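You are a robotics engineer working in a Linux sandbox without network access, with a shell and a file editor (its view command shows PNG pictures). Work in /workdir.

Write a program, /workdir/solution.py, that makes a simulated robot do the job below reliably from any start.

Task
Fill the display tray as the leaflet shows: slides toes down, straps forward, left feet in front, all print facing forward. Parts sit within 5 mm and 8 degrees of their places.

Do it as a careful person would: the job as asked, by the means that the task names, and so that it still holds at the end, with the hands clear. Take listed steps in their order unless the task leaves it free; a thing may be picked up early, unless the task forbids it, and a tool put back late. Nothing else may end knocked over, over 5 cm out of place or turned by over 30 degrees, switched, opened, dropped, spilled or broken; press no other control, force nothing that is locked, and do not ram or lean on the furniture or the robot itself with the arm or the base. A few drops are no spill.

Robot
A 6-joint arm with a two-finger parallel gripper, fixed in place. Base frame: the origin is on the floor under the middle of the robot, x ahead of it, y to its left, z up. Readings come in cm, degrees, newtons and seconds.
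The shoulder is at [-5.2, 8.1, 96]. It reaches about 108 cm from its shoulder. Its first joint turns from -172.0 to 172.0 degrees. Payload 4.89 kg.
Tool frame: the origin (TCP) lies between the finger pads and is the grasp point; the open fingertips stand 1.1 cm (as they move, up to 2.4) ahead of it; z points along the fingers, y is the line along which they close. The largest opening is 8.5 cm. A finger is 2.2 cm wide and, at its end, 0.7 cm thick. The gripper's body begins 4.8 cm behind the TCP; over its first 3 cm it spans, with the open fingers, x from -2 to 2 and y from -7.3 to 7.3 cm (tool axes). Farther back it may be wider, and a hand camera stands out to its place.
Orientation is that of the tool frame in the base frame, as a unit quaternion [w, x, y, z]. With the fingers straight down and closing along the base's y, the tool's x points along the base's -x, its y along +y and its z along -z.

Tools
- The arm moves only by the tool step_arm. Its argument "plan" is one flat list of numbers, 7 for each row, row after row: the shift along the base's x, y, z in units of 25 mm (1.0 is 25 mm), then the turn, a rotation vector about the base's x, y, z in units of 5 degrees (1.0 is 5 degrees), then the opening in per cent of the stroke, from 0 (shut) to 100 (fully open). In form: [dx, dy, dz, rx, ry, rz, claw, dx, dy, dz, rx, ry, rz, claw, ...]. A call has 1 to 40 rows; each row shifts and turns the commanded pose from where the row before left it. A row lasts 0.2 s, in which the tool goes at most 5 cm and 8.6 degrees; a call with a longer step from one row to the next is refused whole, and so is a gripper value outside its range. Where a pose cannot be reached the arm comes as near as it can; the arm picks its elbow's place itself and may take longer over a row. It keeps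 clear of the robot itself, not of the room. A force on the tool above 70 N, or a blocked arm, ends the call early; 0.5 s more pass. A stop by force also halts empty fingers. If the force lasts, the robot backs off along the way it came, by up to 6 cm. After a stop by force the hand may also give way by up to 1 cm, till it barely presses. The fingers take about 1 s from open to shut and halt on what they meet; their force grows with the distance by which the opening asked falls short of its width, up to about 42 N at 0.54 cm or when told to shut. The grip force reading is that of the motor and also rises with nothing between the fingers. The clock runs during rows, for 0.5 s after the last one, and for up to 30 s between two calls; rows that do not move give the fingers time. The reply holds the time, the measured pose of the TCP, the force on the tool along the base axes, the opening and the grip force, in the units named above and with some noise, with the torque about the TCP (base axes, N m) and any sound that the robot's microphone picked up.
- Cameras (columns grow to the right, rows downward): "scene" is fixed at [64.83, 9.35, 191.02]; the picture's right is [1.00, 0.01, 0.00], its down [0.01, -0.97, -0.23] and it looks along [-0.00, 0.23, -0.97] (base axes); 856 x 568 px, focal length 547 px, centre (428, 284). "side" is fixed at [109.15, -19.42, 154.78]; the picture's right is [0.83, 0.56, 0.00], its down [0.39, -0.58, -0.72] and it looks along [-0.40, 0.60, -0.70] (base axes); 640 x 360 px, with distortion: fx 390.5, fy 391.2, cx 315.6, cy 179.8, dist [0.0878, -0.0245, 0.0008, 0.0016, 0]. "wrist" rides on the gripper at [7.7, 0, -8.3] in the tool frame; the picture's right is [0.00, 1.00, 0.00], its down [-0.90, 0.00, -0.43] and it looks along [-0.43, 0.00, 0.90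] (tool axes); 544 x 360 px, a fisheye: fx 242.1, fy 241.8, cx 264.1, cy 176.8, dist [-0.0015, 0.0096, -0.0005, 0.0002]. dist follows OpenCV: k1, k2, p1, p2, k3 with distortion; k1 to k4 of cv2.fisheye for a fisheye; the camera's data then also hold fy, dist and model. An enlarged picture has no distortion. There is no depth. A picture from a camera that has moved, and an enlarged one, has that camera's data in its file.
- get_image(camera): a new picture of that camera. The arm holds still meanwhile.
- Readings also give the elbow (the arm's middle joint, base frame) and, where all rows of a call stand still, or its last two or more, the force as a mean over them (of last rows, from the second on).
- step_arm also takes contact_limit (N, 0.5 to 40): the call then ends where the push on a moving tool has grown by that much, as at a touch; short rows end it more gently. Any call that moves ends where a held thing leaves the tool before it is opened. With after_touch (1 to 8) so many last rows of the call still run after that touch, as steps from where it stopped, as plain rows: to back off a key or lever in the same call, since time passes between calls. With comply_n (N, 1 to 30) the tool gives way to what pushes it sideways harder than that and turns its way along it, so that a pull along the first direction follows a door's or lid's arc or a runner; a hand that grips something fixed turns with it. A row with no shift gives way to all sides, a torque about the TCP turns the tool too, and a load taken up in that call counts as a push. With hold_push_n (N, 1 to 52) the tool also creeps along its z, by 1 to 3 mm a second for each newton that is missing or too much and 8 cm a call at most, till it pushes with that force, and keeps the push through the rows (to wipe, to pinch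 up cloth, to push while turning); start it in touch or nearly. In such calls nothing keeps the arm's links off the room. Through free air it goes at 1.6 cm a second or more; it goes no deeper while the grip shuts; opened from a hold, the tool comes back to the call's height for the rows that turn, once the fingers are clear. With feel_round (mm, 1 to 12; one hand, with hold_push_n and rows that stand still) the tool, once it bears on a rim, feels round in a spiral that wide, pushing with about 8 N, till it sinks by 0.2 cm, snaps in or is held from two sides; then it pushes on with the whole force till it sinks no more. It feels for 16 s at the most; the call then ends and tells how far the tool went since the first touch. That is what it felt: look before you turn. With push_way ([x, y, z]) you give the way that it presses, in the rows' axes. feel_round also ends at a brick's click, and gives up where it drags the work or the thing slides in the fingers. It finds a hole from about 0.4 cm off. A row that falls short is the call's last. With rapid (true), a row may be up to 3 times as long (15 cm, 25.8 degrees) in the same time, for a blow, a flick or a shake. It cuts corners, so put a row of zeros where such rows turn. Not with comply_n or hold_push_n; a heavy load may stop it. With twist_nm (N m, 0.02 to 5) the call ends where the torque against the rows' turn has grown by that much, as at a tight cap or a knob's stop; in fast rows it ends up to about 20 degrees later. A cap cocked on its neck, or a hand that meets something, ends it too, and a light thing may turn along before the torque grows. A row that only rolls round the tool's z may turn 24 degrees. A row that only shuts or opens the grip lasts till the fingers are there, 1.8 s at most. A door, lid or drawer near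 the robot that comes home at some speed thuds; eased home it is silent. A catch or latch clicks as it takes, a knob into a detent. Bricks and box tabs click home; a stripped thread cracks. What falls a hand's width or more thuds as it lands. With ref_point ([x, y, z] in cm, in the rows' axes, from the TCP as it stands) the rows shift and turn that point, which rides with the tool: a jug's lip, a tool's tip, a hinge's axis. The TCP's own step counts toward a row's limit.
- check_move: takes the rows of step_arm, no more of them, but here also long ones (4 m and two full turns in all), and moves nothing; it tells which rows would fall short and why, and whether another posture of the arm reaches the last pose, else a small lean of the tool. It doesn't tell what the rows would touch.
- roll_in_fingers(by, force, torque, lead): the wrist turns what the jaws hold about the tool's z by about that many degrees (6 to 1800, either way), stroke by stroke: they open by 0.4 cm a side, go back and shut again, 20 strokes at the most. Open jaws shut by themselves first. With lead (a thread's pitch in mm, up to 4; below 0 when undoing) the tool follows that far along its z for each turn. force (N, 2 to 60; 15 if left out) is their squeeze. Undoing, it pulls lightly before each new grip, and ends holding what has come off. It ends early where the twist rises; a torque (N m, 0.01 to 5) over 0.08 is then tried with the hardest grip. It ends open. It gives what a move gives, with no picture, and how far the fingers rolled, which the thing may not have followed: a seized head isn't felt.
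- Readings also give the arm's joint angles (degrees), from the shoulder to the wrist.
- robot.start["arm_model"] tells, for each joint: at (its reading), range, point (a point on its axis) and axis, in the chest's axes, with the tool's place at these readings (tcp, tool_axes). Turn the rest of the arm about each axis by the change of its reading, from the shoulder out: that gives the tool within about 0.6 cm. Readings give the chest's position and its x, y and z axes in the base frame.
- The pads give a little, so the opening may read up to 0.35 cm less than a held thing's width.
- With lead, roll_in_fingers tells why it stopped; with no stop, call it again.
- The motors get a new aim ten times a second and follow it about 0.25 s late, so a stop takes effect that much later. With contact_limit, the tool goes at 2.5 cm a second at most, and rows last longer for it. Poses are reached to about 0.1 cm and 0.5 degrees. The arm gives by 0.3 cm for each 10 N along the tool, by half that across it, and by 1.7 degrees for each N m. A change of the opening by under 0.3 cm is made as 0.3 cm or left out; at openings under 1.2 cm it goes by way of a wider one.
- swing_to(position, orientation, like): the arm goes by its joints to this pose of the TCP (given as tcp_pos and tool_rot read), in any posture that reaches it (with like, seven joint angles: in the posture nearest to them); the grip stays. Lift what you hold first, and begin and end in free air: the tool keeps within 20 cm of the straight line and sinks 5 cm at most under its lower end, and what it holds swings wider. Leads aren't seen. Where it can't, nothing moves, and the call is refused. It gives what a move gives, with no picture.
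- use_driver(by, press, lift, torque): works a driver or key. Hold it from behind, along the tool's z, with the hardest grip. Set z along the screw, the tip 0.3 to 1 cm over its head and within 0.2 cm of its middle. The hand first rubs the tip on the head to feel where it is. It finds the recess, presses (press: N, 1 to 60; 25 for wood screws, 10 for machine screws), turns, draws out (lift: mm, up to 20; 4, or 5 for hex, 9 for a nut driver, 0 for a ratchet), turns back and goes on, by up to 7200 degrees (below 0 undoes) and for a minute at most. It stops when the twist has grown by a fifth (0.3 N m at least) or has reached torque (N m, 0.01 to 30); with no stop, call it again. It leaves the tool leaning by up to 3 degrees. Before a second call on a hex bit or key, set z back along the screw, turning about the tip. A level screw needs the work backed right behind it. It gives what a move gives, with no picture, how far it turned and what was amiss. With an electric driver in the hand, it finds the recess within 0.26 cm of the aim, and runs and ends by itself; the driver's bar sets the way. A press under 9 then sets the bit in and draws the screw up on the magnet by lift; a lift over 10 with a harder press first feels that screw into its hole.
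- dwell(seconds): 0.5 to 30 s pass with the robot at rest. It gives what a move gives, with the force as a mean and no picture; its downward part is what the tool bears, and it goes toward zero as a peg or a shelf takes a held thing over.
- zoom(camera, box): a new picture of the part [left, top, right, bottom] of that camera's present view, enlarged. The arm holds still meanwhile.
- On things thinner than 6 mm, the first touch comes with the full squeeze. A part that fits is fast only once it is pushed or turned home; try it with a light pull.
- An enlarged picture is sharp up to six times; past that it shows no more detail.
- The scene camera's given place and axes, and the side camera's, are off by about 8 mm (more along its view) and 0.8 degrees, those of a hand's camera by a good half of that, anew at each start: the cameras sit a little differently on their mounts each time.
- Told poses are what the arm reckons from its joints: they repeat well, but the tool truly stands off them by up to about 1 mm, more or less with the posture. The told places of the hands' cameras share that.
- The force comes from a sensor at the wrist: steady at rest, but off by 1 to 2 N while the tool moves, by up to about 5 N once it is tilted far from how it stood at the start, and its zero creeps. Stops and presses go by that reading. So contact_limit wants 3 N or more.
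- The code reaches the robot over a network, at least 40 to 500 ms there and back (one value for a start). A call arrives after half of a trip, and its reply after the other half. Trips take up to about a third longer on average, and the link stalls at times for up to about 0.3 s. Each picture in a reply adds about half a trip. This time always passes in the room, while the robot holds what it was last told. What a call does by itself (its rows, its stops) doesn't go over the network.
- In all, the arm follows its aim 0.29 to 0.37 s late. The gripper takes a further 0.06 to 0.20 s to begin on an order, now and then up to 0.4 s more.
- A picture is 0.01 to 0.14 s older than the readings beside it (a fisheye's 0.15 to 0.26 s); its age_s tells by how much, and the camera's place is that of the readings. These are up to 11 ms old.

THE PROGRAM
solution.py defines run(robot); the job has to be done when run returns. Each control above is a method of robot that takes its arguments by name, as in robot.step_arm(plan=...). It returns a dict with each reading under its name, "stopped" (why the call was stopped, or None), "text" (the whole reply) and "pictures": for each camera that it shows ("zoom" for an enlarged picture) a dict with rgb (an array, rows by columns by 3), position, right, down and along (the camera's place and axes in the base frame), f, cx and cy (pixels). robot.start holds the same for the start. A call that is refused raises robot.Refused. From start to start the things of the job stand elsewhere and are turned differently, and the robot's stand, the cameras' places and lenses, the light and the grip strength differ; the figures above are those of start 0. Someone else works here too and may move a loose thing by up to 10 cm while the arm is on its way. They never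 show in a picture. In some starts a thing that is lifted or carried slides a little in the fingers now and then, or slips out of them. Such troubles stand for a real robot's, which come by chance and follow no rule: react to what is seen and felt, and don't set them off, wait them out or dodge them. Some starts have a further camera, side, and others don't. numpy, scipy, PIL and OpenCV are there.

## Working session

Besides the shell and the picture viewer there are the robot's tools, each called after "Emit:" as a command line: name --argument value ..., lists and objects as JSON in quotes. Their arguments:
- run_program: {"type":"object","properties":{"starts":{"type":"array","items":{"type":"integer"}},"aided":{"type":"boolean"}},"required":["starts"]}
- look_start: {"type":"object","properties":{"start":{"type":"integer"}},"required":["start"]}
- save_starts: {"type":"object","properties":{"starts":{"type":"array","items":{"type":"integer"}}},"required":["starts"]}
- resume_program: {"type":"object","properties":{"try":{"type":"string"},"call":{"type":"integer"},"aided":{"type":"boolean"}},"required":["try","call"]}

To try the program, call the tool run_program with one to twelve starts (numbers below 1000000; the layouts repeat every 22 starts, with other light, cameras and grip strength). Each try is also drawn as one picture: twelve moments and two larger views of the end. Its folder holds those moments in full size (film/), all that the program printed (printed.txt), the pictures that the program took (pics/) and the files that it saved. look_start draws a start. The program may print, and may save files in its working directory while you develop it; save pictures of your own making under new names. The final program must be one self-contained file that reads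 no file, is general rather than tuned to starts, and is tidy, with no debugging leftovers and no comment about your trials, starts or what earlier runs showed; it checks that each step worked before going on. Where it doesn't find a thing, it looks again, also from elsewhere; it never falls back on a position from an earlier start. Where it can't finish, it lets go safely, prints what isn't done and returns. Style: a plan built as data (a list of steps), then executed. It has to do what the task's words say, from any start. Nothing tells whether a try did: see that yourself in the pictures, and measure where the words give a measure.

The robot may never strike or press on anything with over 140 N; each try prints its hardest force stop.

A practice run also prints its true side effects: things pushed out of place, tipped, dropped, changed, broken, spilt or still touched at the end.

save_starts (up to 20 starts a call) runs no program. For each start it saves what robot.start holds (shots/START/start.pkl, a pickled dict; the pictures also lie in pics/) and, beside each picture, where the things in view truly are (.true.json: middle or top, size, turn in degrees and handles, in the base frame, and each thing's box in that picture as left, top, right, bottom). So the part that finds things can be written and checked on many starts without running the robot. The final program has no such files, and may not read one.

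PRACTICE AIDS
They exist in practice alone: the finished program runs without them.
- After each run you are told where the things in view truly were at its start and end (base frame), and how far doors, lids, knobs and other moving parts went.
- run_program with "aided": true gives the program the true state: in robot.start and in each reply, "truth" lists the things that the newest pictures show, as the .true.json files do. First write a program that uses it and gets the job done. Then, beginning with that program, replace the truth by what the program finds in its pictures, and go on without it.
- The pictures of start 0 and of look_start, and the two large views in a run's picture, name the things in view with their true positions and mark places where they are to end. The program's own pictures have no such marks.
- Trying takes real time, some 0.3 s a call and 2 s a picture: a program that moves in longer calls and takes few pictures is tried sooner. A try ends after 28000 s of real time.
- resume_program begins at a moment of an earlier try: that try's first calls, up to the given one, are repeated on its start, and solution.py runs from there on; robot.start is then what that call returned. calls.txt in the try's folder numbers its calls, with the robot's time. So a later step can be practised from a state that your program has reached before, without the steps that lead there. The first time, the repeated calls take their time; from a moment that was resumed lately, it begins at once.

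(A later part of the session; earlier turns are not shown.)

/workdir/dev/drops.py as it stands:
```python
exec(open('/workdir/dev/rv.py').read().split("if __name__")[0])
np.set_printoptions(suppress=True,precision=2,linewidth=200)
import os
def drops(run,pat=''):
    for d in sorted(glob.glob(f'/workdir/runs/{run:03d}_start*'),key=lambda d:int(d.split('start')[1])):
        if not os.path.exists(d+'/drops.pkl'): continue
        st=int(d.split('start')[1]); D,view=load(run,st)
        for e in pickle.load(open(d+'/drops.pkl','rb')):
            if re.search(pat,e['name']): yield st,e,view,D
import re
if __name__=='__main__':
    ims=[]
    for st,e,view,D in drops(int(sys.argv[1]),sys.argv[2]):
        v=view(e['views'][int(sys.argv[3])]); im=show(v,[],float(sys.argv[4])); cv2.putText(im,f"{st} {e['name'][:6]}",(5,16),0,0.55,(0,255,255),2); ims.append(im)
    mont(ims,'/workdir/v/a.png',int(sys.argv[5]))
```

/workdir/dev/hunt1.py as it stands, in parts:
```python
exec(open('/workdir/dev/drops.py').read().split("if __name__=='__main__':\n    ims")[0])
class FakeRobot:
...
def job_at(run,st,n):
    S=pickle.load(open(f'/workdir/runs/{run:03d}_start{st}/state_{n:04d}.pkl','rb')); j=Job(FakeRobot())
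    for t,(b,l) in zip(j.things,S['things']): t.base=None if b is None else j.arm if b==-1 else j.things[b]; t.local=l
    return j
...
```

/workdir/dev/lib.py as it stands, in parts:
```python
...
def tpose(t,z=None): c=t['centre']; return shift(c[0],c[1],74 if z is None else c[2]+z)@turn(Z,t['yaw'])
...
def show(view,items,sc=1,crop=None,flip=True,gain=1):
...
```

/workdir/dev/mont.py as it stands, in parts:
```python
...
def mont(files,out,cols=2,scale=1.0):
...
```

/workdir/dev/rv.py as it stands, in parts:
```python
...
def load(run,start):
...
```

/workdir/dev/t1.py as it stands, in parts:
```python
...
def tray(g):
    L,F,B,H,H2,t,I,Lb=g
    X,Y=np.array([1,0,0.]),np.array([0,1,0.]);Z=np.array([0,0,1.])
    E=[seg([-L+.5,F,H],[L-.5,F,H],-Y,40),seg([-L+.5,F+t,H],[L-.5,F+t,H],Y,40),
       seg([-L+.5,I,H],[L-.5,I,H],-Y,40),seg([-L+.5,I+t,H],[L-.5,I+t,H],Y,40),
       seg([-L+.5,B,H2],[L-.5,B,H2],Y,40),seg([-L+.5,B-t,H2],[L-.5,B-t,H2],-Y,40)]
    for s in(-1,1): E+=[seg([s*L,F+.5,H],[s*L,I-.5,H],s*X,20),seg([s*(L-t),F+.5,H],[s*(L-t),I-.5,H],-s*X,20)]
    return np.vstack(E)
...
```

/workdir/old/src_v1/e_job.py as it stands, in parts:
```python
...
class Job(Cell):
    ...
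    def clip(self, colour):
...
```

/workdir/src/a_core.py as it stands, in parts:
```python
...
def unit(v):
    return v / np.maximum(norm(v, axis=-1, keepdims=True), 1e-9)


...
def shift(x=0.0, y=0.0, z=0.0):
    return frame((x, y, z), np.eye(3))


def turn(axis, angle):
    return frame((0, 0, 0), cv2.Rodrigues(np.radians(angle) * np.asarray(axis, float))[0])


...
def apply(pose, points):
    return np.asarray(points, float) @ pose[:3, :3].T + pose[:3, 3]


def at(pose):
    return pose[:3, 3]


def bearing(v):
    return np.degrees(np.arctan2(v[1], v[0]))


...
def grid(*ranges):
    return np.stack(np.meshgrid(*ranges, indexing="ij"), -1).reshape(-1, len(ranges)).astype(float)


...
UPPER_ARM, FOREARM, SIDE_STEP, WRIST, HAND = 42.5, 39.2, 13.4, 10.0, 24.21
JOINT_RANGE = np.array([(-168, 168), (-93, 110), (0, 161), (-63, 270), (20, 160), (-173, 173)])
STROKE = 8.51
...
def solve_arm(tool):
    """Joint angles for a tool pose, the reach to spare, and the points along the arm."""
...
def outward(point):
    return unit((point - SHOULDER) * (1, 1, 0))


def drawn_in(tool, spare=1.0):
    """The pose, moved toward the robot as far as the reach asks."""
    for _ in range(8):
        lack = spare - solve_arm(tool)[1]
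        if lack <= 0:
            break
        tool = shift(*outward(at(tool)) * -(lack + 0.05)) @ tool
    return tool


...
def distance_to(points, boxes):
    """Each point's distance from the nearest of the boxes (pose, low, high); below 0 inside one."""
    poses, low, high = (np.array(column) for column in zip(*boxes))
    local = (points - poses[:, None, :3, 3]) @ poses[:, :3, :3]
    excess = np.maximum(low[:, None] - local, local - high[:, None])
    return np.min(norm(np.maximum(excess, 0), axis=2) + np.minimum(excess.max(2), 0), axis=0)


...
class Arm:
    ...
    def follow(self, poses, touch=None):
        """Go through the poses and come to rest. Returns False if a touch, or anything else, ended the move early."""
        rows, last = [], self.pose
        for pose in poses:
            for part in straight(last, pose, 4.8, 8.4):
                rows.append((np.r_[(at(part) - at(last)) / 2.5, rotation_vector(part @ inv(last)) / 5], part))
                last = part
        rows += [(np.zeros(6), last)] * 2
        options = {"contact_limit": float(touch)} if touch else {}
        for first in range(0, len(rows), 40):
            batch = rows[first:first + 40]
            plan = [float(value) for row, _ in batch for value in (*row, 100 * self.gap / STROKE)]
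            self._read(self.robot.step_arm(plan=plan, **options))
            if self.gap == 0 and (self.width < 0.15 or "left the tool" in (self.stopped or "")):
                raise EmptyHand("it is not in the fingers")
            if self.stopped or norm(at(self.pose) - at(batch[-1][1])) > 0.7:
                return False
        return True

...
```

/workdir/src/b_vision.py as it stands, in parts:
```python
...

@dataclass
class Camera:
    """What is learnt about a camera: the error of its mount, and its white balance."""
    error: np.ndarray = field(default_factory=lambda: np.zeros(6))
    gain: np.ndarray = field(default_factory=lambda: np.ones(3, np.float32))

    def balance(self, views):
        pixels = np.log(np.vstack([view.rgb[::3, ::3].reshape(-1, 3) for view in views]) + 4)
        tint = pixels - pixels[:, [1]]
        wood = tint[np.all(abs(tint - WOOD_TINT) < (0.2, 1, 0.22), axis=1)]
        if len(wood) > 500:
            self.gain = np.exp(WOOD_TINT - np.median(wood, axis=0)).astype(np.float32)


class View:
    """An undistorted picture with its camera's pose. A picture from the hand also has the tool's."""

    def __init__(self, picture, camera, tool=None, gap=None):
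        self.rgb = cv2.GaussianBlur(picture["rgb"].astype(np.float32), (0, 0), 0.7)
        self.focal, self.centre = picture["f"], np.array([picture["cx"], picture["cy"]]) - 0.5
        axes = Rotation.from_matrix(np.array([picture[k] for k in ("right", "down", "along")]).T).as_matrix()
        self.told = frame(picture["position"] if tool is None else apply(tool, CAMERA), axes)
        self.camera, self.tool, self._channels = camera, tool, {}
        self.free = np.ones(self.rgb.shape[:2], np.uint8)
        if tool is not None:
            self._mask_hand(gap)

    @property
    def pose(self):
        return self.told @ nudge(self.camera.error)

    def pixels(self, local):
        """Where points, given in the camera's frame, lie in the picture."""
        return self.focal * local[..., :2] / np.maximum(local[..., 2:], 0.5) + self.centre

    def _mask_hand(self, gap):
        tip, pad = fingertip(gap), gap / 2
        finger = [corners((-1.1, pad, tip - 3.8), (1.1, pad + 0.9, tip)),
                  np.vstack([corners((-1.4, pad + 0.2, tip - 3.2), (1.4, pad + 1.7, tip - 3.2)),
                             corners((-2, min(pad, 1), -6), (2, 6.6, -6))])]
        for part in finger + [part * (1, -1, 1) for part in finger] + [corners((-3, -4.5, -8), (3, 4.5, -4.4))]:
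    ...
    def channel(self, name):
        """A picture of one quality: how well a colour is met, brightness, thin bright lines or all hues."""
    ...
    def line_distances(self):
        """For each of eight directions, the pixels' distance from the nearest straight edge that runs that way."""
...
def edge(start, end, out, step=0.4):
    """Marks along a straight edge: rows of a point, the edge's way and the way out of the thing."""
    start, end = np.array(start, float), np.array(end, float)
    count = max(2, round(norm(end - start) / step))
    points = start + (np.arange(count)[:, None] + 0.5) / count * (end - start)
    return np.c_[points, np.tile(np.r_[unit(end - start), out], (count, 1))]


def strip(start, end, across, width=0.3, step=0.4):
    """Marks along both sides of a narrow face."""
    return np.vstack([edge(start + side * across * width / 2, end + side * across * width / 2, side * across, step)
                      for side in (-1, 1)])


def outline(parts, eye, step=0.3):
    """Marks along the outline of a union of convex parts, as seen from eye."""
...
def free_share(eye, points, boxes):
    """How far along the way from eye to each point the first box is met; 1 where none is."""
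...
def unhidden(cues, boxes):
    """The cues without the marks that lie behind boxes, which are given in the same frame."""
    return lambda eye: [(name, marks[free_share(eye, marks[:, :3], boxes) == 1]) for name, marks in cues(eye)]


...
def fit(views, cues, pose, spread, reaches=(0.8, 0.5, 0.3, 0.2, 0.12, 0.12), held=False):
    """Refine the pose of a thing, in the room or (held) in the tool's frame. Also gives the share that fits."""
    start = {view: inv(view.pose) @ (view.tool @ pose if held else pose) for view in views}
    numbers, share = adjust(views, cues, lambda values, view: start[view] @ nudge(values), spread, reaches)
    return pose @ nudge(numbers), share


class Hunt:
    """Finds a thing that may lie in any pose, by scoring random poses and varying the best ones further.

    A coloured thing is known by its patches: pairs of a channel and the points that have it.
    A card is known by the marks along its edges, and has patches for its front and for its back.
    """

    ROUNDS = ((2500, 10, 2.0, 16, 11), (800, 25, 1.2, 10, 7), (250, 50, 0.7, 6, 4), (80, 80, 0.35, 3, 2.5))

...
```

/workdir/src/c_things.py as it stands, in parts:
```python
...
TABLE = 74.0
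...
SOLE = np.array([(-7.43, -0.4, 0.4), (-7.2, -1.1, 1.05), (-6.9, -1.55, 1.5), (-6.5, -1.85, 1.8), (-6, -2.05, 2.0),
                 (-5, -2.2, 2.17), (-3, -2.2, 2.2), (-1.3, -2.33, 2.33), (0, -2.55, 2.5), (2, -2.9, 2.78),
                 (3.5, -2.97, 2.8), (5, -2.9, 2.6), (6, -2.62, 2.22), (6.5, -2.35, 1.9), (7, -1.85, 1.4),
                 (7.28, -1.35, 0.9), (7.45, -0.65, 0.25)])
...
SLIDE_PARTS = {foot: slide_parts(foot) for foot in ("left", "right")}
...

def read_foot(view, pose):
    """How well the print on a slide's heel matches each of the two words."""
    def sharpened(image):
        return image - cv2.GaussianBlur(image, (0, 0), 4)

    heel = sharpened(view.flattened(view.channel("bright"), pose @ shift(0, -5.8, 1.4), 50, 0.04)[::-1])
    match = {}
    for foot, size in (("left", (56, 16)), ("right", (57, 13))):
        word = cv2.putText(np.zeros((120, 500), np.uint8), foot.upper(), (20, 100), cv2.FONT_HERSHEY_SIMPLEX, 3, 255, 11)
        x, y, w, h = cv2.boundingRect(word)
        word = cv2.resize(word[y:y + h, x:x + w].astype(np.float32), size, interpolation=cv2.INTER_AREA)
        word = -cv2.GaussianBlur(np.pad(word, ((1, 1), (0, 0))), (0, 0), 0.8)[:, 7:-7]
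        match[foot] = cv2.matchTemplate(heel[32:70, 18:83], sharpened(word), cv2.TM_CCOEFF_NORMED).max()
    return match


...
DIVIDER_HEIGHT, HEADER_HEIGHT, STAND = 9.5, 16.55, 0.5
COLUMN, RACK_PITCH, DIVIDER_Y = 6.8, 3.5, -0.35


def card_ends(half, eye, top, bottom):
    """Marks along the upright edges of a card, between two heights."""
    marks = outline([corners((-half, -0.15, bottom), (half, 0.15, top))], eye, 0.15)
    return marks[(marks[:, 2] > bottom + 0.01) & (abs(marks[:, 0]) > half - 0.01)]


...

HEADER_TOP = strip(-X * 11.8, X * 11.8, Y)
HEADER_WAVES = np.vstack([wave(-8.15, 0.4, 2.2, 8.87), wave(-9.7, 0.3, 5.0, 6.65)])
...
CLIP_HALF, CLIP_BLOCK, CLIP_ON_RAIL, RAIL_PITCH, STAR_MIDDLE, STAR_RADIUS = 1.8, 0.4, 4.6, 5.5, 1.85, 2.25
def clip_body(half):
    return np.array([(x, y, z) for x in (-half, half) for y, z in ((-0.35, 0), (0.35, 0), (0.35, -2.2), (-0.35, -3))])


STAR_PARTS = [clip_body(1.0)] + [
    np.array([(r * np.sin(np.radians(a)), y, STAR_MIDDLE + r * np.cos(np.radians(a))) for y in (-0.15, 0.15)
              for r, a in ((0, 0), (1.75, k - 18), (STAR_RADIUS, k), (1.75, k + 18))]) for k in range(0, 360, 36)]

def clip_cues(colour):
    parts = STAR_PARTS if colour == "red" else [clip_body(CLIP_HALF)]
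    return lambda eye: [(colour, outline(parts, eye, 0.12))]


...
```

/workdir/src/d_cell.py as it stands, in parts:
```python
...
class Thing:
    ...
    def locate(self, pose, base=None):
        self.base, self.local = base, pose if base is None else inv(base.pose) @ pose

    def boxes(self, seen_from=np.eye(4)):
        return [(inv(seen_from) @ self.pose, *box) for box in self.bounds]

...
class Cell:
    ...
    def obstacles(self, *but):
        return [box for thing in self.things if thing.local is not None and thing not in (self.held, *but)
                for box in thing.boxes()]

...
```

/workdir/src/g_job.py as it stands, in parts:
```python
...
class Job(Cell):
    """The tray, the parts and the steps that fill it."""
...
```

View /workdir/v/a.png

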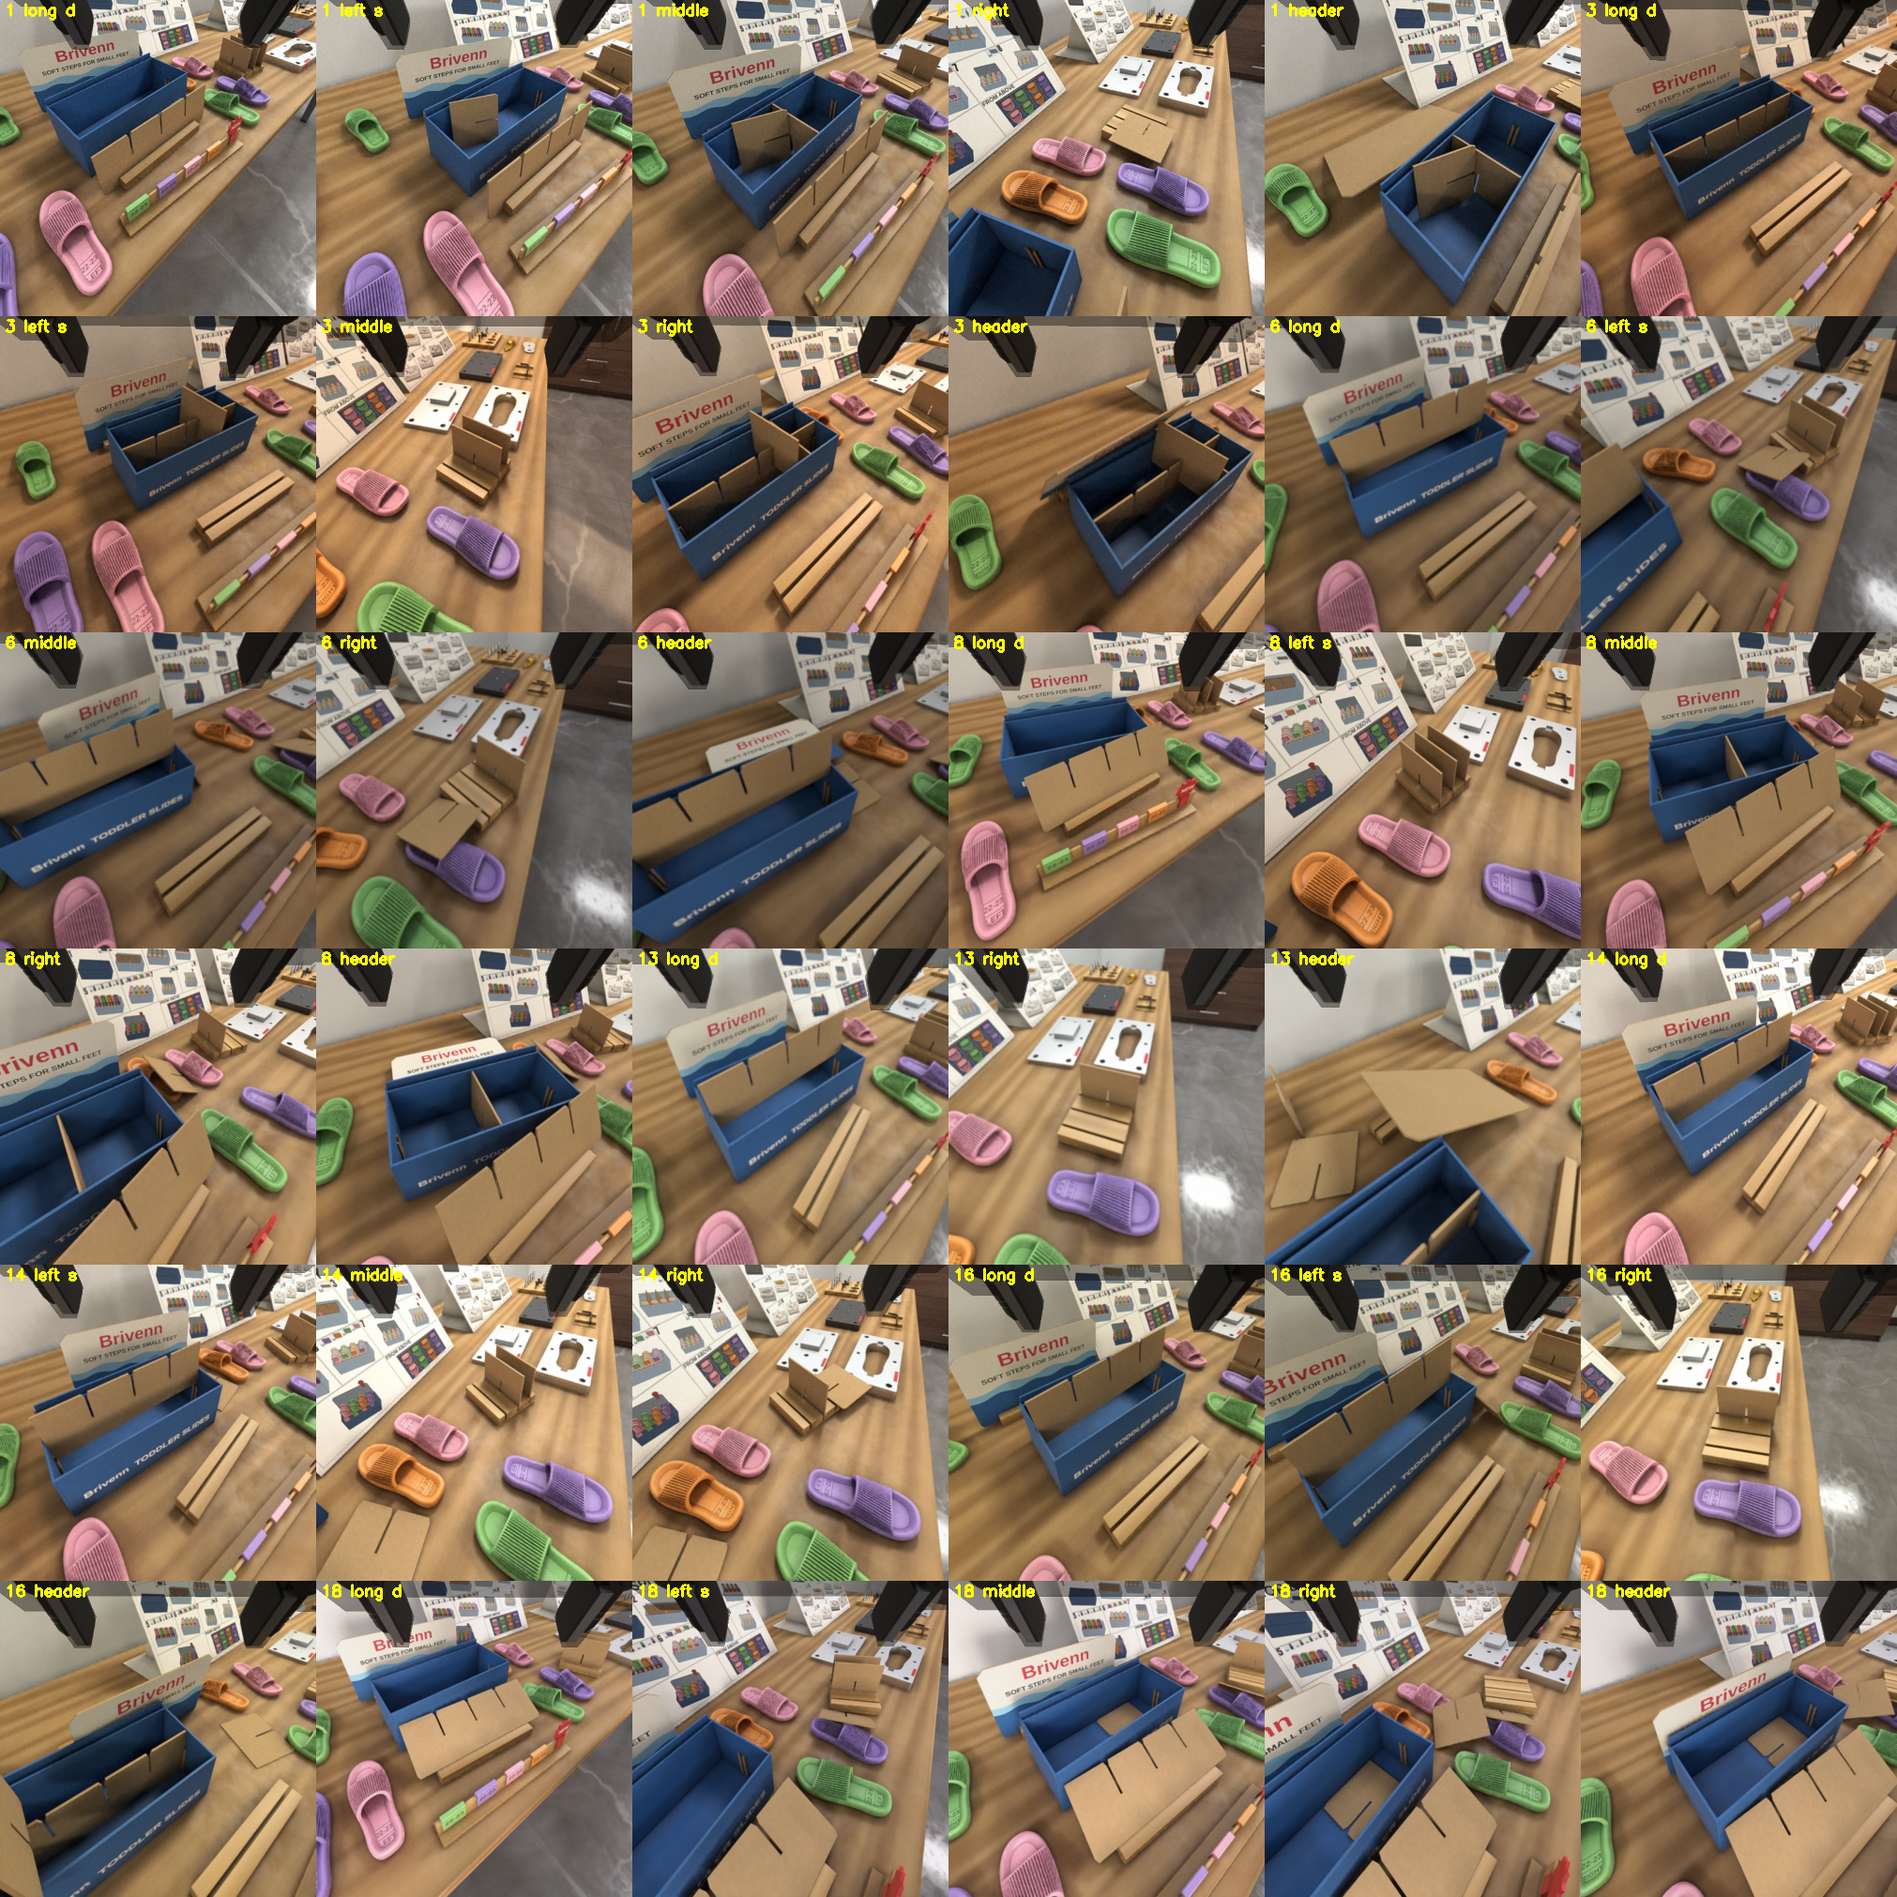

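```bash
cd /workdir; cat > dev/t30.py <<'E'
exec(open('/workdir/dev/hunt1.py').read().split("if __name__=='__main__':\n    from")[0])
ims=[]
for st,e,view,D in drops(18,'long'):
    if st not in (3,6,13,16): continue
    j=job_at(18,st,e['n']); P=j.parts['long divider'].holder.pose
    for k in (1,2,3):
        v=view(e['views'][k]); cues=lambda eye:[('',strip(np.array([-8,0,2.5]),np.array([8,0,2.5]),Y,0.6,2))]
        ims.append(show(v,[(cues,P)],2.4,520))
mont(ims,'/workdir/v/a.png',3)
E
python3 dev/t30.py; python3 - <<'E'
import json
T=json.load(open('/workdir/shots/3/pics/000_scene.true.json'))
print([ (t['name'],t.get('size')) for t in T['things']])
E
```

```text
[('display tray', [27.5, 12.2, 11.3]), ('long divider', [26.8, 0.3, 9.5]), ('short divider', [10.8, 0.3, 9.5]), ('short divider', [10.8, 0.3, 9.5]), ('short divider', [10.8, 0.3, 9.5]), ('pink left-foot toddler slide', [5.9, 14.9, 4.8]), ('pink right-foot toddler slide', [5.9, 14.9, 4.8]), ('pink size clip', [3.6, 0.7, 3.0]), ('green left-foot toddler slide', [5.9, 14.9, 4.8]), ('green right-foot toddler slide', [5.9, 14.9, 4.8]), ('green size clip', [3.6, 0.7, 3.0]), ('orange left-foot toddler slide', [5.9, 14.9, 4.8]), ('orange right-foot toddler slide', [5.9, 14.9, 4.8]), ('orange size clip', [3.6, 0.7, 3.0]), ('purple left-foot toddler slide', [5.9, 14.9, 4.8]), ('purple right-foot toddler slide', [5.9, 14.9, 4.8])]
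```

View /workdir/v/a.png

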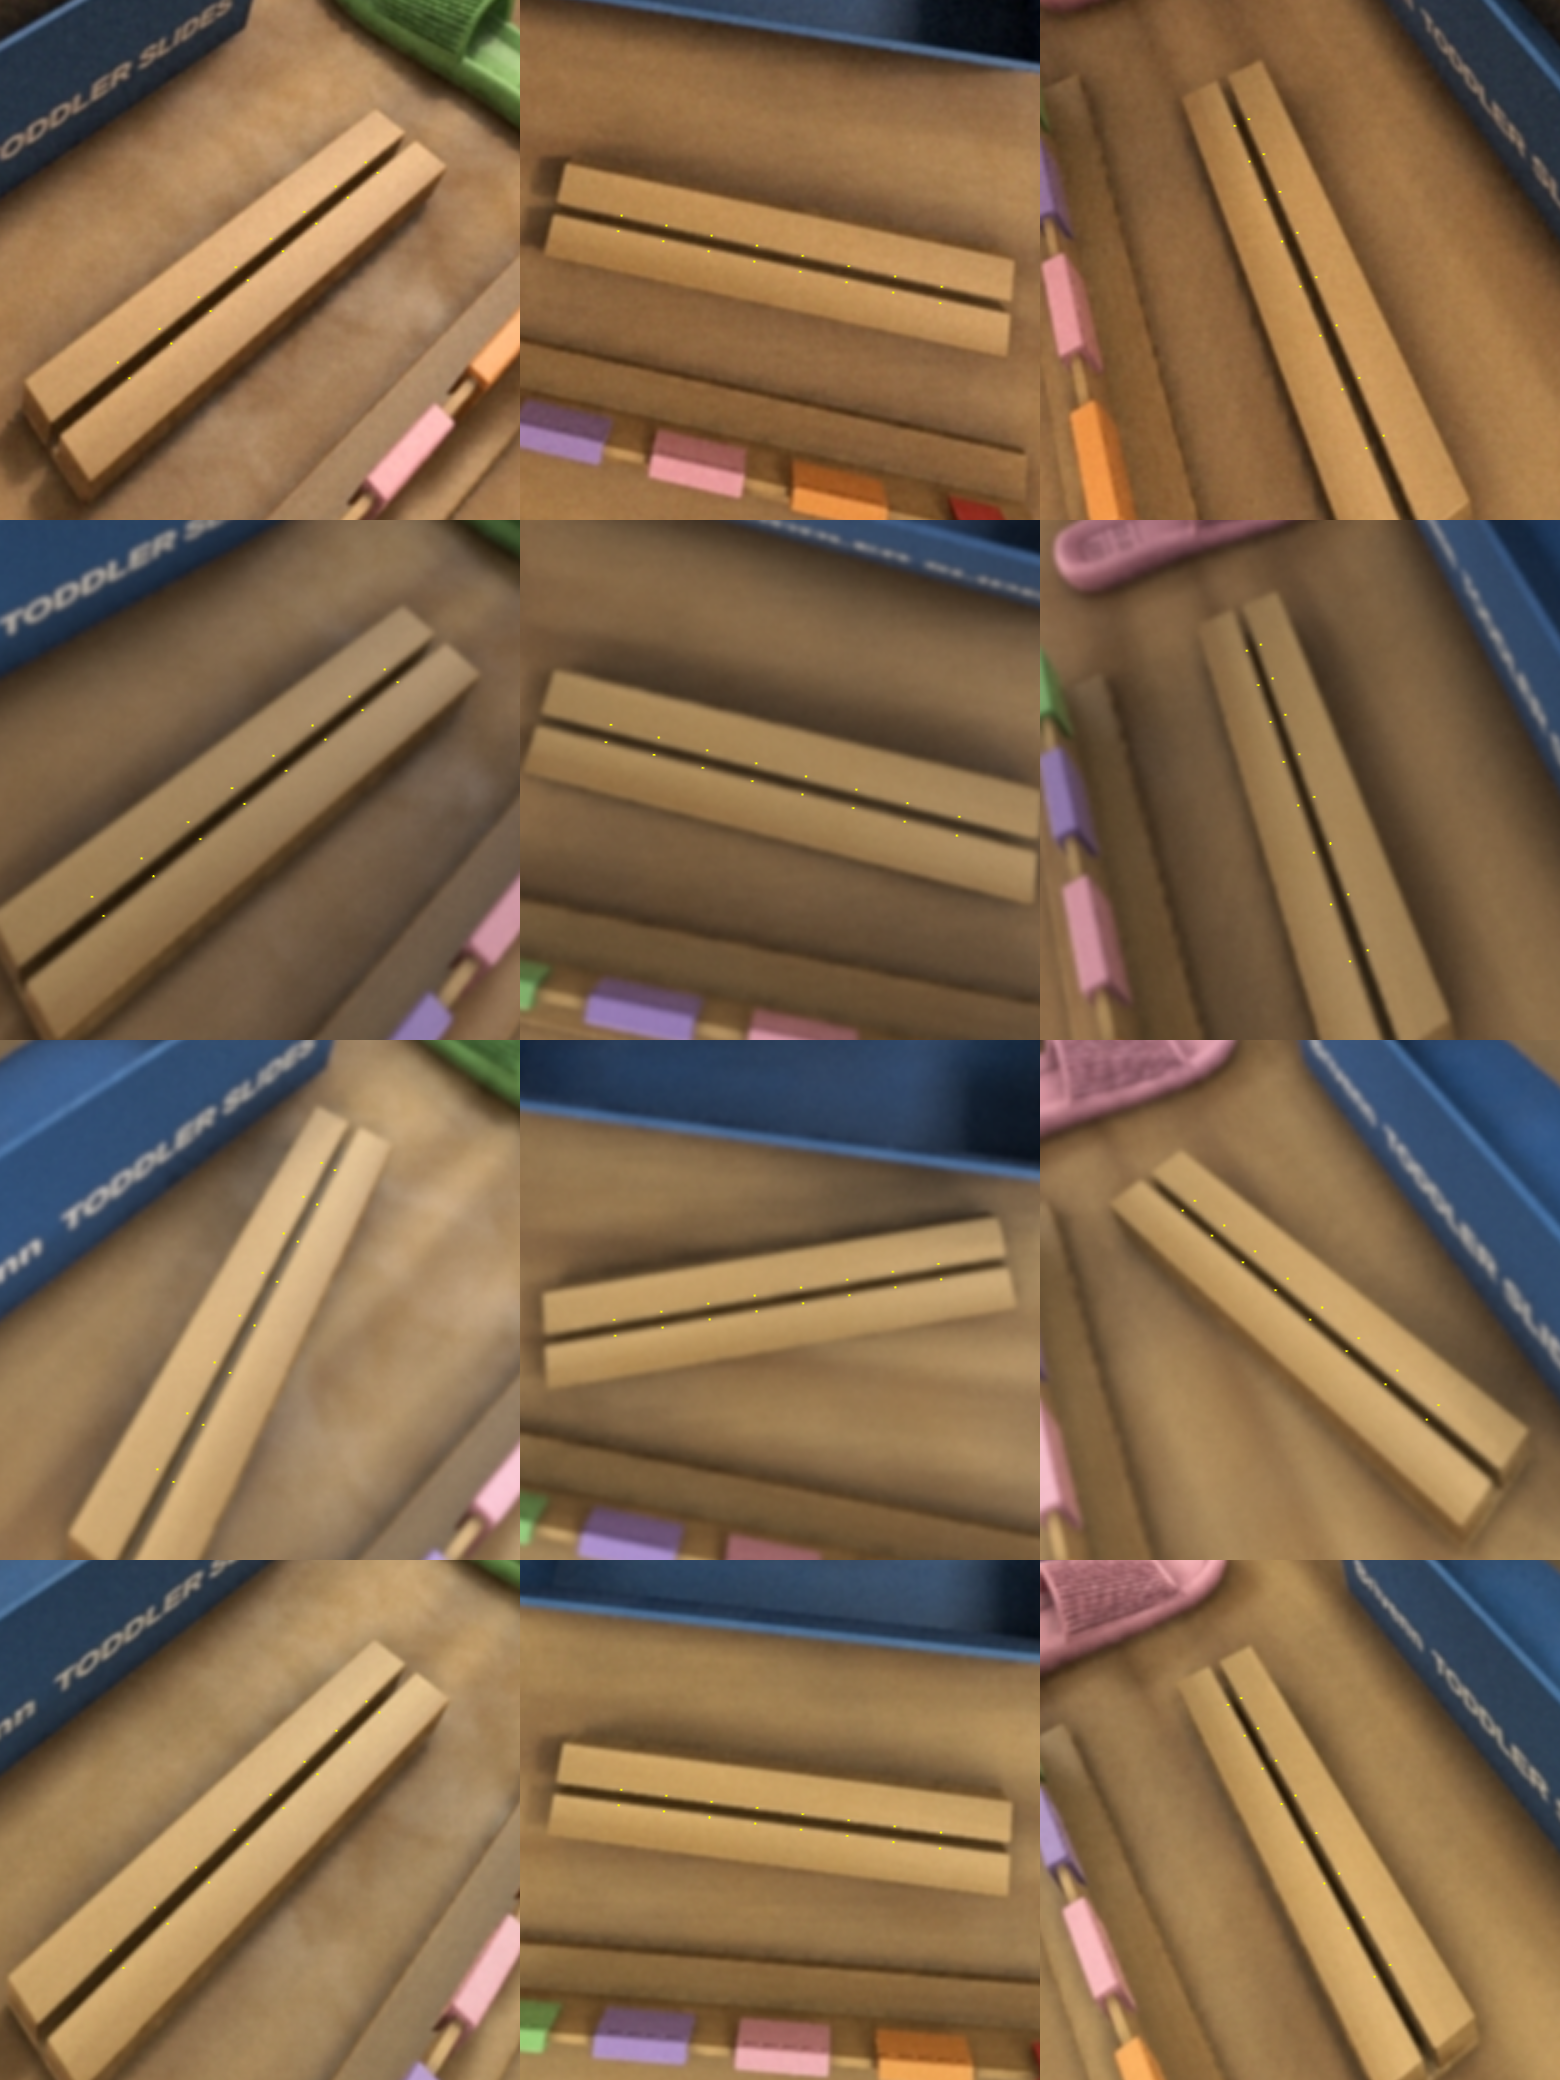

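```bash
cd /workdir; cp -r src old/src_v4; python3 - <<'E'
import re
def sub(f,a,b,n=1):
    s=open(f).read(); assert s.count(a)>=1,(f,a); open(f,'w').write(s.replace(a,b) if n==0 else s.replace(a,b,n))
f='src/a_core.py'
sub(f,"(-168, 168), (-93, 110)","(-168, 168), (-9, 110)")
sub(f,'''    """The pose, moved toward the robot as far as the reach asks."""
    for _ in range(8):
        lack = spare - solve_arm(tool)[1]
        if lack <= 0:
            break
        tool = shift(*outward(at(tool)) * -(lack + 0.05)) @ tool
    return tool
''','''    """The pose, moved toward the robot as far as the reach asks, or away from it as far as the elbow asks."""
    for _ in range(12):
        q, left, _ = solve_arm(tool)
        if left >= spare and q[1] >= JOINT_RANGE[1, 0]:
            break
        tool = shift(*outward(at(tool)) * (left - spare - 0.05 if left < spare else 2)) @ tool
    return tool
''')
sub(f,'''def at(pose):
''','''def about(point, pose):
    """The same change of pose, made about a point."""
    return shift(*point) @ pose @ inv(shift(*point))


def at(pose):
''')
sub(f,'''        """Go through the poses and come to rest. Returns False if a touch, or anything else, ended the move early."""''',
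'''        """Go through the poses and come to rest. Returns False if a touch or a stop ended the move early."""''')
sub(f,'''            if self.gap == 0 and (self.width < 0.15 or "left the tool" in (self.stopped or "")):''','''            if self.gap == 0 and self.width < 0.15:''')

f='src/b_vision.py'
s=open(f).read(); i=s.index('class Hunt:')
s=s[:i]+'''@dataclass
class Appearance:
    """What a thing looks like, however it lies.

    A coloured thing is known by its patches: pairs of a channel and the points that have it.
    A card has patches for its front and for its back, and marks along its edges.
    """
    patches: list
    back: list = None
    marks: np.ndarray = None


class Hunt:
    """Finds a thing that may lie in any pose, by scoring random poses and varying the best ones further."""

    # poses kept, rounds, cm and degrees of change, pixels by which edges may be off
    STAGES = ((2500, 10, 2.0, 16, 11), (800, 25, 1.2, 10, 7), (250, 50, 0.7, 6, 4), (80, 80, 0.35, 3, 2.5))

    def __init__(self, appearance, views, boxes, decoys):
        """Nothing is sought behind the boxes, nor in line with the decoys, which are boxes too."""
        self.appearance, self.views, self.depths = appearance, views, []
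        self.body = np.vstack([points for _, points in appearance.patches])
        self.random = np.random.default_rng(0)
        for view in views:
            rows, columns = view.free.shape
            rays = (grid(range(1, rows, 3), range(1, columns, 3))[:, ::-1] - view.centre) / view.focal
            eye, far = at(view.pose), apply(view.pose, 100 * np.c_[rays, np.ones(len(rays))])
            depth = 100 * free_share(eye, far, boxes) * (free_share(eye, far, decoys) == 1)
            depth = cv2.resize(depth.reshape((rows + 1) // 3, -1), (columns, rows), interpolation=cv2.INTER_NEAREST)
            self.depths.append(np.pad((depth * view.free)[1:-1, 1:-1], 1))

    def evidence(self, view, depth, poses, slack):
        """How much one view speaks for each pose. Hidden points add nothing."""
        local, thing = (inv(view.pose) @ poses).astype(np.float32), self.appearance

        def project(points):
            points = points.astype(np.float32) @ local[:, :3, :3].transpose(0, 2, 1) + local[:, None, :3, 3]
            spot = view.pixels(points)
            column, row = np.moveaxis(np.clip(spot + 0.5, 0, np.array(depth.shape[::-1]) - 1).astype(int), 2, 0)
            return spot, (row, column), points[..., 2] < depth[row, column] + 0.7

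        def area(patches, usual):
            return np.hstack([(view.channel(name)[index] - usual) * shown
                              for name, points in patches for _, index, shown in [project(points)]]).mean(1)

        if thing.marks is None:
            return area(thing.patches, 0.4)
        facing = np.sum(local[:, :3, 1] * unit(local[:, :3, 3]), axis=1)
        face = np.where(facing > 0, area(thing.patches, 0.9), area(thing.back, 0.9))
        spot, (row, column), shown = project(thing.marks[:, :3])
        way = project(thing.marks[:, :3] + thing.marks[:, 3:6])[0] - spot
        sheet = np.round(bearing(np.moveaxis(way, 2, 0)) / 22.5).astype(int) % 8
        near = 1 / (1 + (view.line_distances[sheet, row, column] / slack) ** 2)
        edges = np.mean((near - 0.3) * shown * np.minimum(norm(way, axis=2) / 5, 1), axis=1)
        return edges + face * np.minimum(2 * abs(facing), 0.8)

    def score(self, poses, slack=2.5):
        return np.mean([self.evidence(*pair, poses, slack) for pair in zip(self.views, self.depths)], axis=0)

    def varied(self, poses, reach, angle):
        """Each pose shifted and turned about its middle at random, and kept over the table."""
        change = self.random.normal(size=(len(poses), 6)) * self.random.uniform(0.1, 1, (len(poses), 6))
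        poses, middle = poses.copy(), self.body.mean(0)
        places = poses[:, :3, :3] @ middle + poses[:, :3, 3] + reach * change[:, :3]
        poses[:, :3, :3] = poses[:, :3, :3] @ Rotation.from_rotvec(angle * change[:, 3:], degrees=True).as_matrix()
        poses[:, :3, 3] = places - poses[:, :3, :3] @ middle
        poses[:, 2, 3] = np.maximum(poses[:, 2, 3], TABLE - (poses[:, 2, :3] @ self.body.T).min(1))
        return poses

    def best(self, seeds, count):
        """The best poses that differ from each other, starting near the seeds and far round them."""
        seeds = np.array(seeds)[np.arange(15000) % len(seeds)]
        poses = np.vstack([self.varied(seeds, *spread) for spread in ((2, 15), (6, 60), (10, 150), (16, 150))])
        scores = np.hstack([self.score(batch, 12) for batch in np.split(poses, 20)])
        for keep, rounds, reach, angle, slack in self.STAGES:
            poses = poses[np.argsort(-scores)[:keep]]
            scores = self.score(poses, slack)
            for _ in range(rounds):
                trials = self.varied(poses, reach, angle)
                gains = self.score(trials, slack) - scores
                poses[gains > 0], scores = trials[gains > 0], scores + np.maximum(gains, 0)
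        found = []
        for pose in poses[np.argsort(-scores)]:
            if all(abs(apply(pose, self.body) - apply(other, self.body)).max() > 2 for other in found):
                found.append(pose)
        return found[:count]
'''
open(f,'w').write(s)

f='src/c_things.py'
sub(f,'''def read_foot(view, pose):''','''def slide_appearance(colour, foot):
    sole = np.vstack([SOLE[[0, 3, 5, 7, 9, 11, 13, 16]][:, [side, 0]] for side in (1, 2)]) * 0.95
    points = np.vstack([np.c_[sole, np.full(len(sole), z)] for z in (0.5, 1.6)]) * (1 if foot == "right" else -1, 1, 1)
    return Appearance([(colour, np.vstack([points, SLIDE_PARTS[foot][3][2::2] - 0.15 * Z]))])


def read_foot(view, pose):''')
sub(f,'''def card_ends(half, eye, top, bottom):''','''def card_ring(half, height, cut):
    """The corners of a card, in order. Those at the top are cut off."""
    side = np.array([(half - cut, 0, 0), (half, 0, -cut), (half, 0, -height)])
    return np.vstack([side, side[::-1] * (-1, 1, 1)])


def card_appearance(ring, slots, front=None):
    """Slots are rows of x and the heights of their two ends."""
    half, _, bottom = ring[2]
    marks = [edge(a, b, Y, 2.2 + half / 12) for a, b in zip(ring, np.roll(ring, -1, 0)) if norm(b - a) > 1]
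    marks += [edge((x, 0, a), (x, 0, b), Y, 1.5) for x, a, b in slots]
    plain = [("plain", grid(half * np.array([-0.88, -0.63, -0.25, 0.25, 0.63, 0.88]), [0],
                            bottom * np.array([0.12, 0.37, 0.63, 0.88])))]
    return Appearance(front or plain, plain, np.vstack(marks))


def card_cues(ring, slots):
    """All the edges of a card that lies in the open."""
    body = np.vstack([ring - 0.15 * Y, ring + 0.15 * Y])
    marks = [strip(np.array([x, 0, a]), np.array([x, 0, b]), X, 0.34, 0.25) for x, a, b in slots]
    return lambda eye: [("hues", np.vstack([outline([body], eye, 0.4), *marks]))]


def card_ends(half, eye, top, bottom):''')
sub(f,'''COLUMN, RACK_PITCH, DIVIDER_Y = 6.8, 3.5, -0.35
''','''COLUMN, RACK_PITCH, DIVIDER_Y = 6.8, 3.5, -0.35
LONG_SLOTS, SHORT_SLOTS = [(x, -0.6, -4.7) for x in (-COLUMN, 0, COLUMN)], [(0, -4.8, -8.9)]
''')
sub(f,'''HEADER_TOP = strip''','''HEADER_FRONT = [("grey", grid([-11.5, -9, 9, 11.5], [0], [-1.4, -4, -6.8])),
                ("blue", grid([-12, -7, -2.3, 2.3, 7, 12], [0], [-11, -15.2]))]
HEADER_TOP = strip''')
sub(f,'''def clip_cues(colour):
    parts = STAR_PARTS if colour == "red" else [clip_body(CLIP_HALF)]
    return lambda eye: [(colour, outline(parts, eye, 0.12))]
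''','''def clip_parts(colour):
    return STAR_PARTS if colour == "red" else [clip_body(CLIP_HALF)]


def clip_cues(colour):
    return lambda eye: [(colour, outline(clip_parts(colour), eye, 0.12))]


def clip_appearance(colour):
    return Appearance([(colour, np.vstack([part.mean(0) + share * (part - part.mean(0))[::1 + (k > 0)]
                                           for k, part in enumerate(clip_parts(colour))
                                           for share in ((0.9, 0.5) if k == 0 else (0.7,))]))])
''')
E
cat > dev/hunt2.py <<'E'
exec(open('/workdir/dev/drops.py').read().split("if __name__=='__main__':\n    ims")[0])
class FakeRobot:
    start=dict(tool_rot=[0,0,1,0],tcp_pos=[19,41,108],width=8.5,wrist_force=[0,0,0],stopped=None)
def job_at(run,st,n):
    S=pickle.load(open(f'/workdir/runs/{run:03d}_start{st}/state_{n:04d}.pkl','rb')); j=Job(FakeRobot())
    for t,(b,l) in zip(j.things,S['things']): t.base=None if b is None else j.arm if b==-1 else j.things[b]; t.local=l
    return j
def model(part):
    n=part.name
    if 'slide' in n: return slide_appearance(part.colour,part.foot),part.cues
    if 'clip' in n or 'star' in n: return clip_appearance(part.colour),part.cues
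    ring=card_ring(part.half,part.height,1.3 if 'header' in n else 0); slots=LONG_SLOTS if 'long' in n else SHORT_SLOTS if 'short' in n else []
    return card_appearance(ring,slots,HEADER_FRONT if 'header' in n else None),card_cues(ring,slots)
def one(a):
    run,i,pat=a; st,e,view,D=list(drops(run,pat))[i]; j=job_at(run,st,e['n']); part=j.parts[e['name']]
    views=[view(k) for k in e['views']]
    tt=[t for v in views for t in v.m['truth'] if 'tray' in t['name']]
    if tt and norm(np.array(tt[0]['centre'][:2])-at(j.tray.pose)[:2])>.5: j.tray.locate(tpose(tt[0]))
    t=time.time(); app,cues=model(part); mid=(part.bounds.max((0,1))+part.bounds.min((0,1)))/2
    col=getattr(part,'colour',None)
    dec=[b for o in j.parts.values() if o is not part and col and getattr(o,'colour',None)==col and o.local is not None for b in o.boxes()]
    H=Hunt(app,views,j.obstacles(part),dec)
    low=apply(e['pose'],part.points(3))[:,2].min()-TABLE; R=H.best([shift(z=-k*low)@e['pose'] for k in (0.3,0.6,0.9,1.2)],3); t1=time.time()-t
    turns=[turn(a,k) for a,k in ((X,0),(X,180),(Y,180),(Z,180),(Y,90),(Y,-90))]
    F=[]
    for p in [R[0]@about(mid,T) for T in turns]+R[1:]:
        bx=[(inv(p)@b[0],b[1],b[2]) for b in j.obstacles(part) if distance_to(apply(p,mid)[None],[b])[0]<25]
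        q,sh=fit(views,unhidden(cues,bx),p,(1,1,1,8,8,8)); F.append((sh,H.score(q[None])[0],q))
    b=max(range(len(F)),key=lambda k:F[k][0]+F[k][1]); P=F[b][2]; c=apply(P,mid)
    key=e['name'].replace(' slide','-foot').replace(' clip',' size').split()[-2:]
    tr=[t for v in views for t in v.m['truth'] if all(k in t['name'] for k in key)]
    tr=min(tr,key=lambda t:norm(t['centre']-c)) if tr else None
    txt=f"{i} {st} {e['name'][:12]} b{b} sh {np.array([f[0] for f in F])} sc {np.array([f[1] for f in F])} err {tr and (c-tr['centre']).round(1)} tilt {np.degrees(np.arccos(P[2,2])):.0f}/{tr and tr['tilt']} t {t1:.0f} {time.time()-t:.0f}".replace('0.','.')
    im=show(views[1 if 'long' in e['name'] or 'head' in e['name'] else 2],[(cues,P)],0.7 if 'long' in e['name'] or 'head' in e['name'] else 2.5 if 'clip' in e['name'] or 'star' in e['name'] else 1.1,260); cv2.putText(im,str(i),(5,16),0,0.55,(0,255,255),2)
    return txt,im
if __name__=='__main__':
    from multiprocessing import Pool
    cv2.setNumThreads(1)
    run,pat=int(sys.argv[1]),sys.argv[2]; idx=[int(a) for a in sys.argv[3:]] or range(len(list(drops(run,pat))))
    with Pool(os.cpu_count()) as P: out=P.map(one,[(run,i,pat) for i in idx],1)
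    print('\n'.join(t for t,_ in out)); mont([im for _,im in out],'/workdir/v/a.png',6)
E
OMP_NUM_THREADS=1 python3 dev/hunt2.py 19 slide
```

```text
0 1 pink right s b0 sh [.66 .26 .48 .25 .23 .29 .39 .63] sc [.48 .32 .43 .36 .37 .36 .43 .48] err [ .1  .2 -. ] tilt 19/22 t 4 5
1 1 orange right b0 sh [.57 .3  .29 .27 .37 .24] sc [.54 .34 .39 .41 .44 .39] err [-.1 -.1 -.1] tilt 2/0 t 3 4
2 1 pink left sl b0 sh [.58 .32 .32 .33 .27 .33] sc [.54 .32 .42 .39 .35 .4 ] err [ .  -.1  . ] tilt 3/0 t 4 5
3 1 green left s b0 sh [.56 .29 .43 .33 .31 .24 .54 .54] sc [.56 .37 .52 .4  .42 .45 .56 .53] err [-.3  .   .1] tilt 3/0 t 4 5
4 1 purple left  b7 sh [.27 .32 .22 .38 .23 .23 .24 .44] sc [.42 .33 .31 .43 .21 .25 .3  .38] err [-.8  .1 -1.4] tilt 133/13 t 5 6
5 1 purple right b6 sh [.15 .09 .08 .16 .1  .1  .43 .15] sc [.24 .08 .09 .18 .13 .05 .25 .23] err [  1.3 -28.3  -5. ] tilt 114/84 t 5 6
6 3 pink right s b0 sh [.72 .32 .3  .35 .51 .26 .46 .27] sc [.44 .39 .3  .4  .34 .29 .44 .47] err [-.1 -.1  . ] tilt 17/22 t 4 6
7 3 orange right b0 sh [.6  .24 .35 .28 .33 .22 .36 .37] sc [.52 .33 .45 .41 .4  .4  .47 .47] err [ .1 -.   . ] tilt 1/3 t 4 5
8 3 pink left sl b0 sh [.56 .25 .41 .32 .36 .23 .4  .25] sc [.39 .18 .33 .28 .37 .36 .3  .34] err [-.2 -.1  .2] tilt 4/0 t 3 4
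9 3 green left s b0 sh [.75 .28 .48 .38 .27 .2 ] sc [.49 .29 .45 .36 .38 .4 ] err [-.3  .1  .1] tilt 6/0 t 4 5
10 3 purple left  b0 sh [.95 .22 .66 .27 .44 .25 .95 .22] sc [.47 .26 .44 .3  .4  .44 .48 .46] err [-.  -.1  . ] tilt 2/0 t 3 5
11 3 purple right b0 sh [.7  .32 .25 .36 .22 .52 .28 .52] sc [.37 .25 .22 .32 .25 .31 .34 .3 ] err [-.1 -.2  .1] tilt 10/11 t 5 6
12 13 orange right b0 sh [.61 .33 .45 .34 .36 .31 .3  .4 ] sc [.36 .21 .3  .27 .33 .37 .33 .36] err [ .2 -.1 -. ] tilt 7/0 t 3 5
13 13 pink left sl b0 sh [.51 .24 .39 .27 .28 .36 .43 .29] sc [.53 .34 .5  .39 .49 .47 .51 .49] err [ .2 -.2  .2] tilt 9/0 t 5 6
14 13 green left s b0 sh [.75 .08 .1  .31 .28 .17 .38 .25] sc [.39 .06 .14 .31 .03 .13 .32 .3 ] err [-.1  .1  .2] tilt 93/94 t 4 5
15 13 purple left  b0 sh [.44 .12 .06 .35 .22 .29] sc [.33 .13 .08 .17 .18 .16] err [-.1 -.1  .3] tilt 78/81 t 4 5
16 18 pink right s b6 sh [.47 .26 .52 .27 .25 .3  .57 .58] sc [.55 .27 .53 .38 .4  .43 .52 .49] err [-.2 -.3  .1] tilt 153/148 t 4 6
17 18 green left s b7 sh [.5  .16 .2  .3  .34 .42 .34 .67] sc [.51 .38 .36 .51 .33 .3  .48 .49] err [ .1 -.2 -. ] tilt 43/49 t 4 6
18 18 purple left  b0 sh [.89 .23 .6  .29 .39 .23] sc [.51 .26 .45 .33 .43 .47] err [-.2 -.1 -. ] tilt 3/0 t 3 4
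19 18 purple right b0 sh [.87 .24 .58 .3  .44 .22 .31 .27] sc [.48 .27 .4  .31 .45 .42 .41 .43] err [-.1 -.1 -.1] tilt 3/0 t 3 4
```

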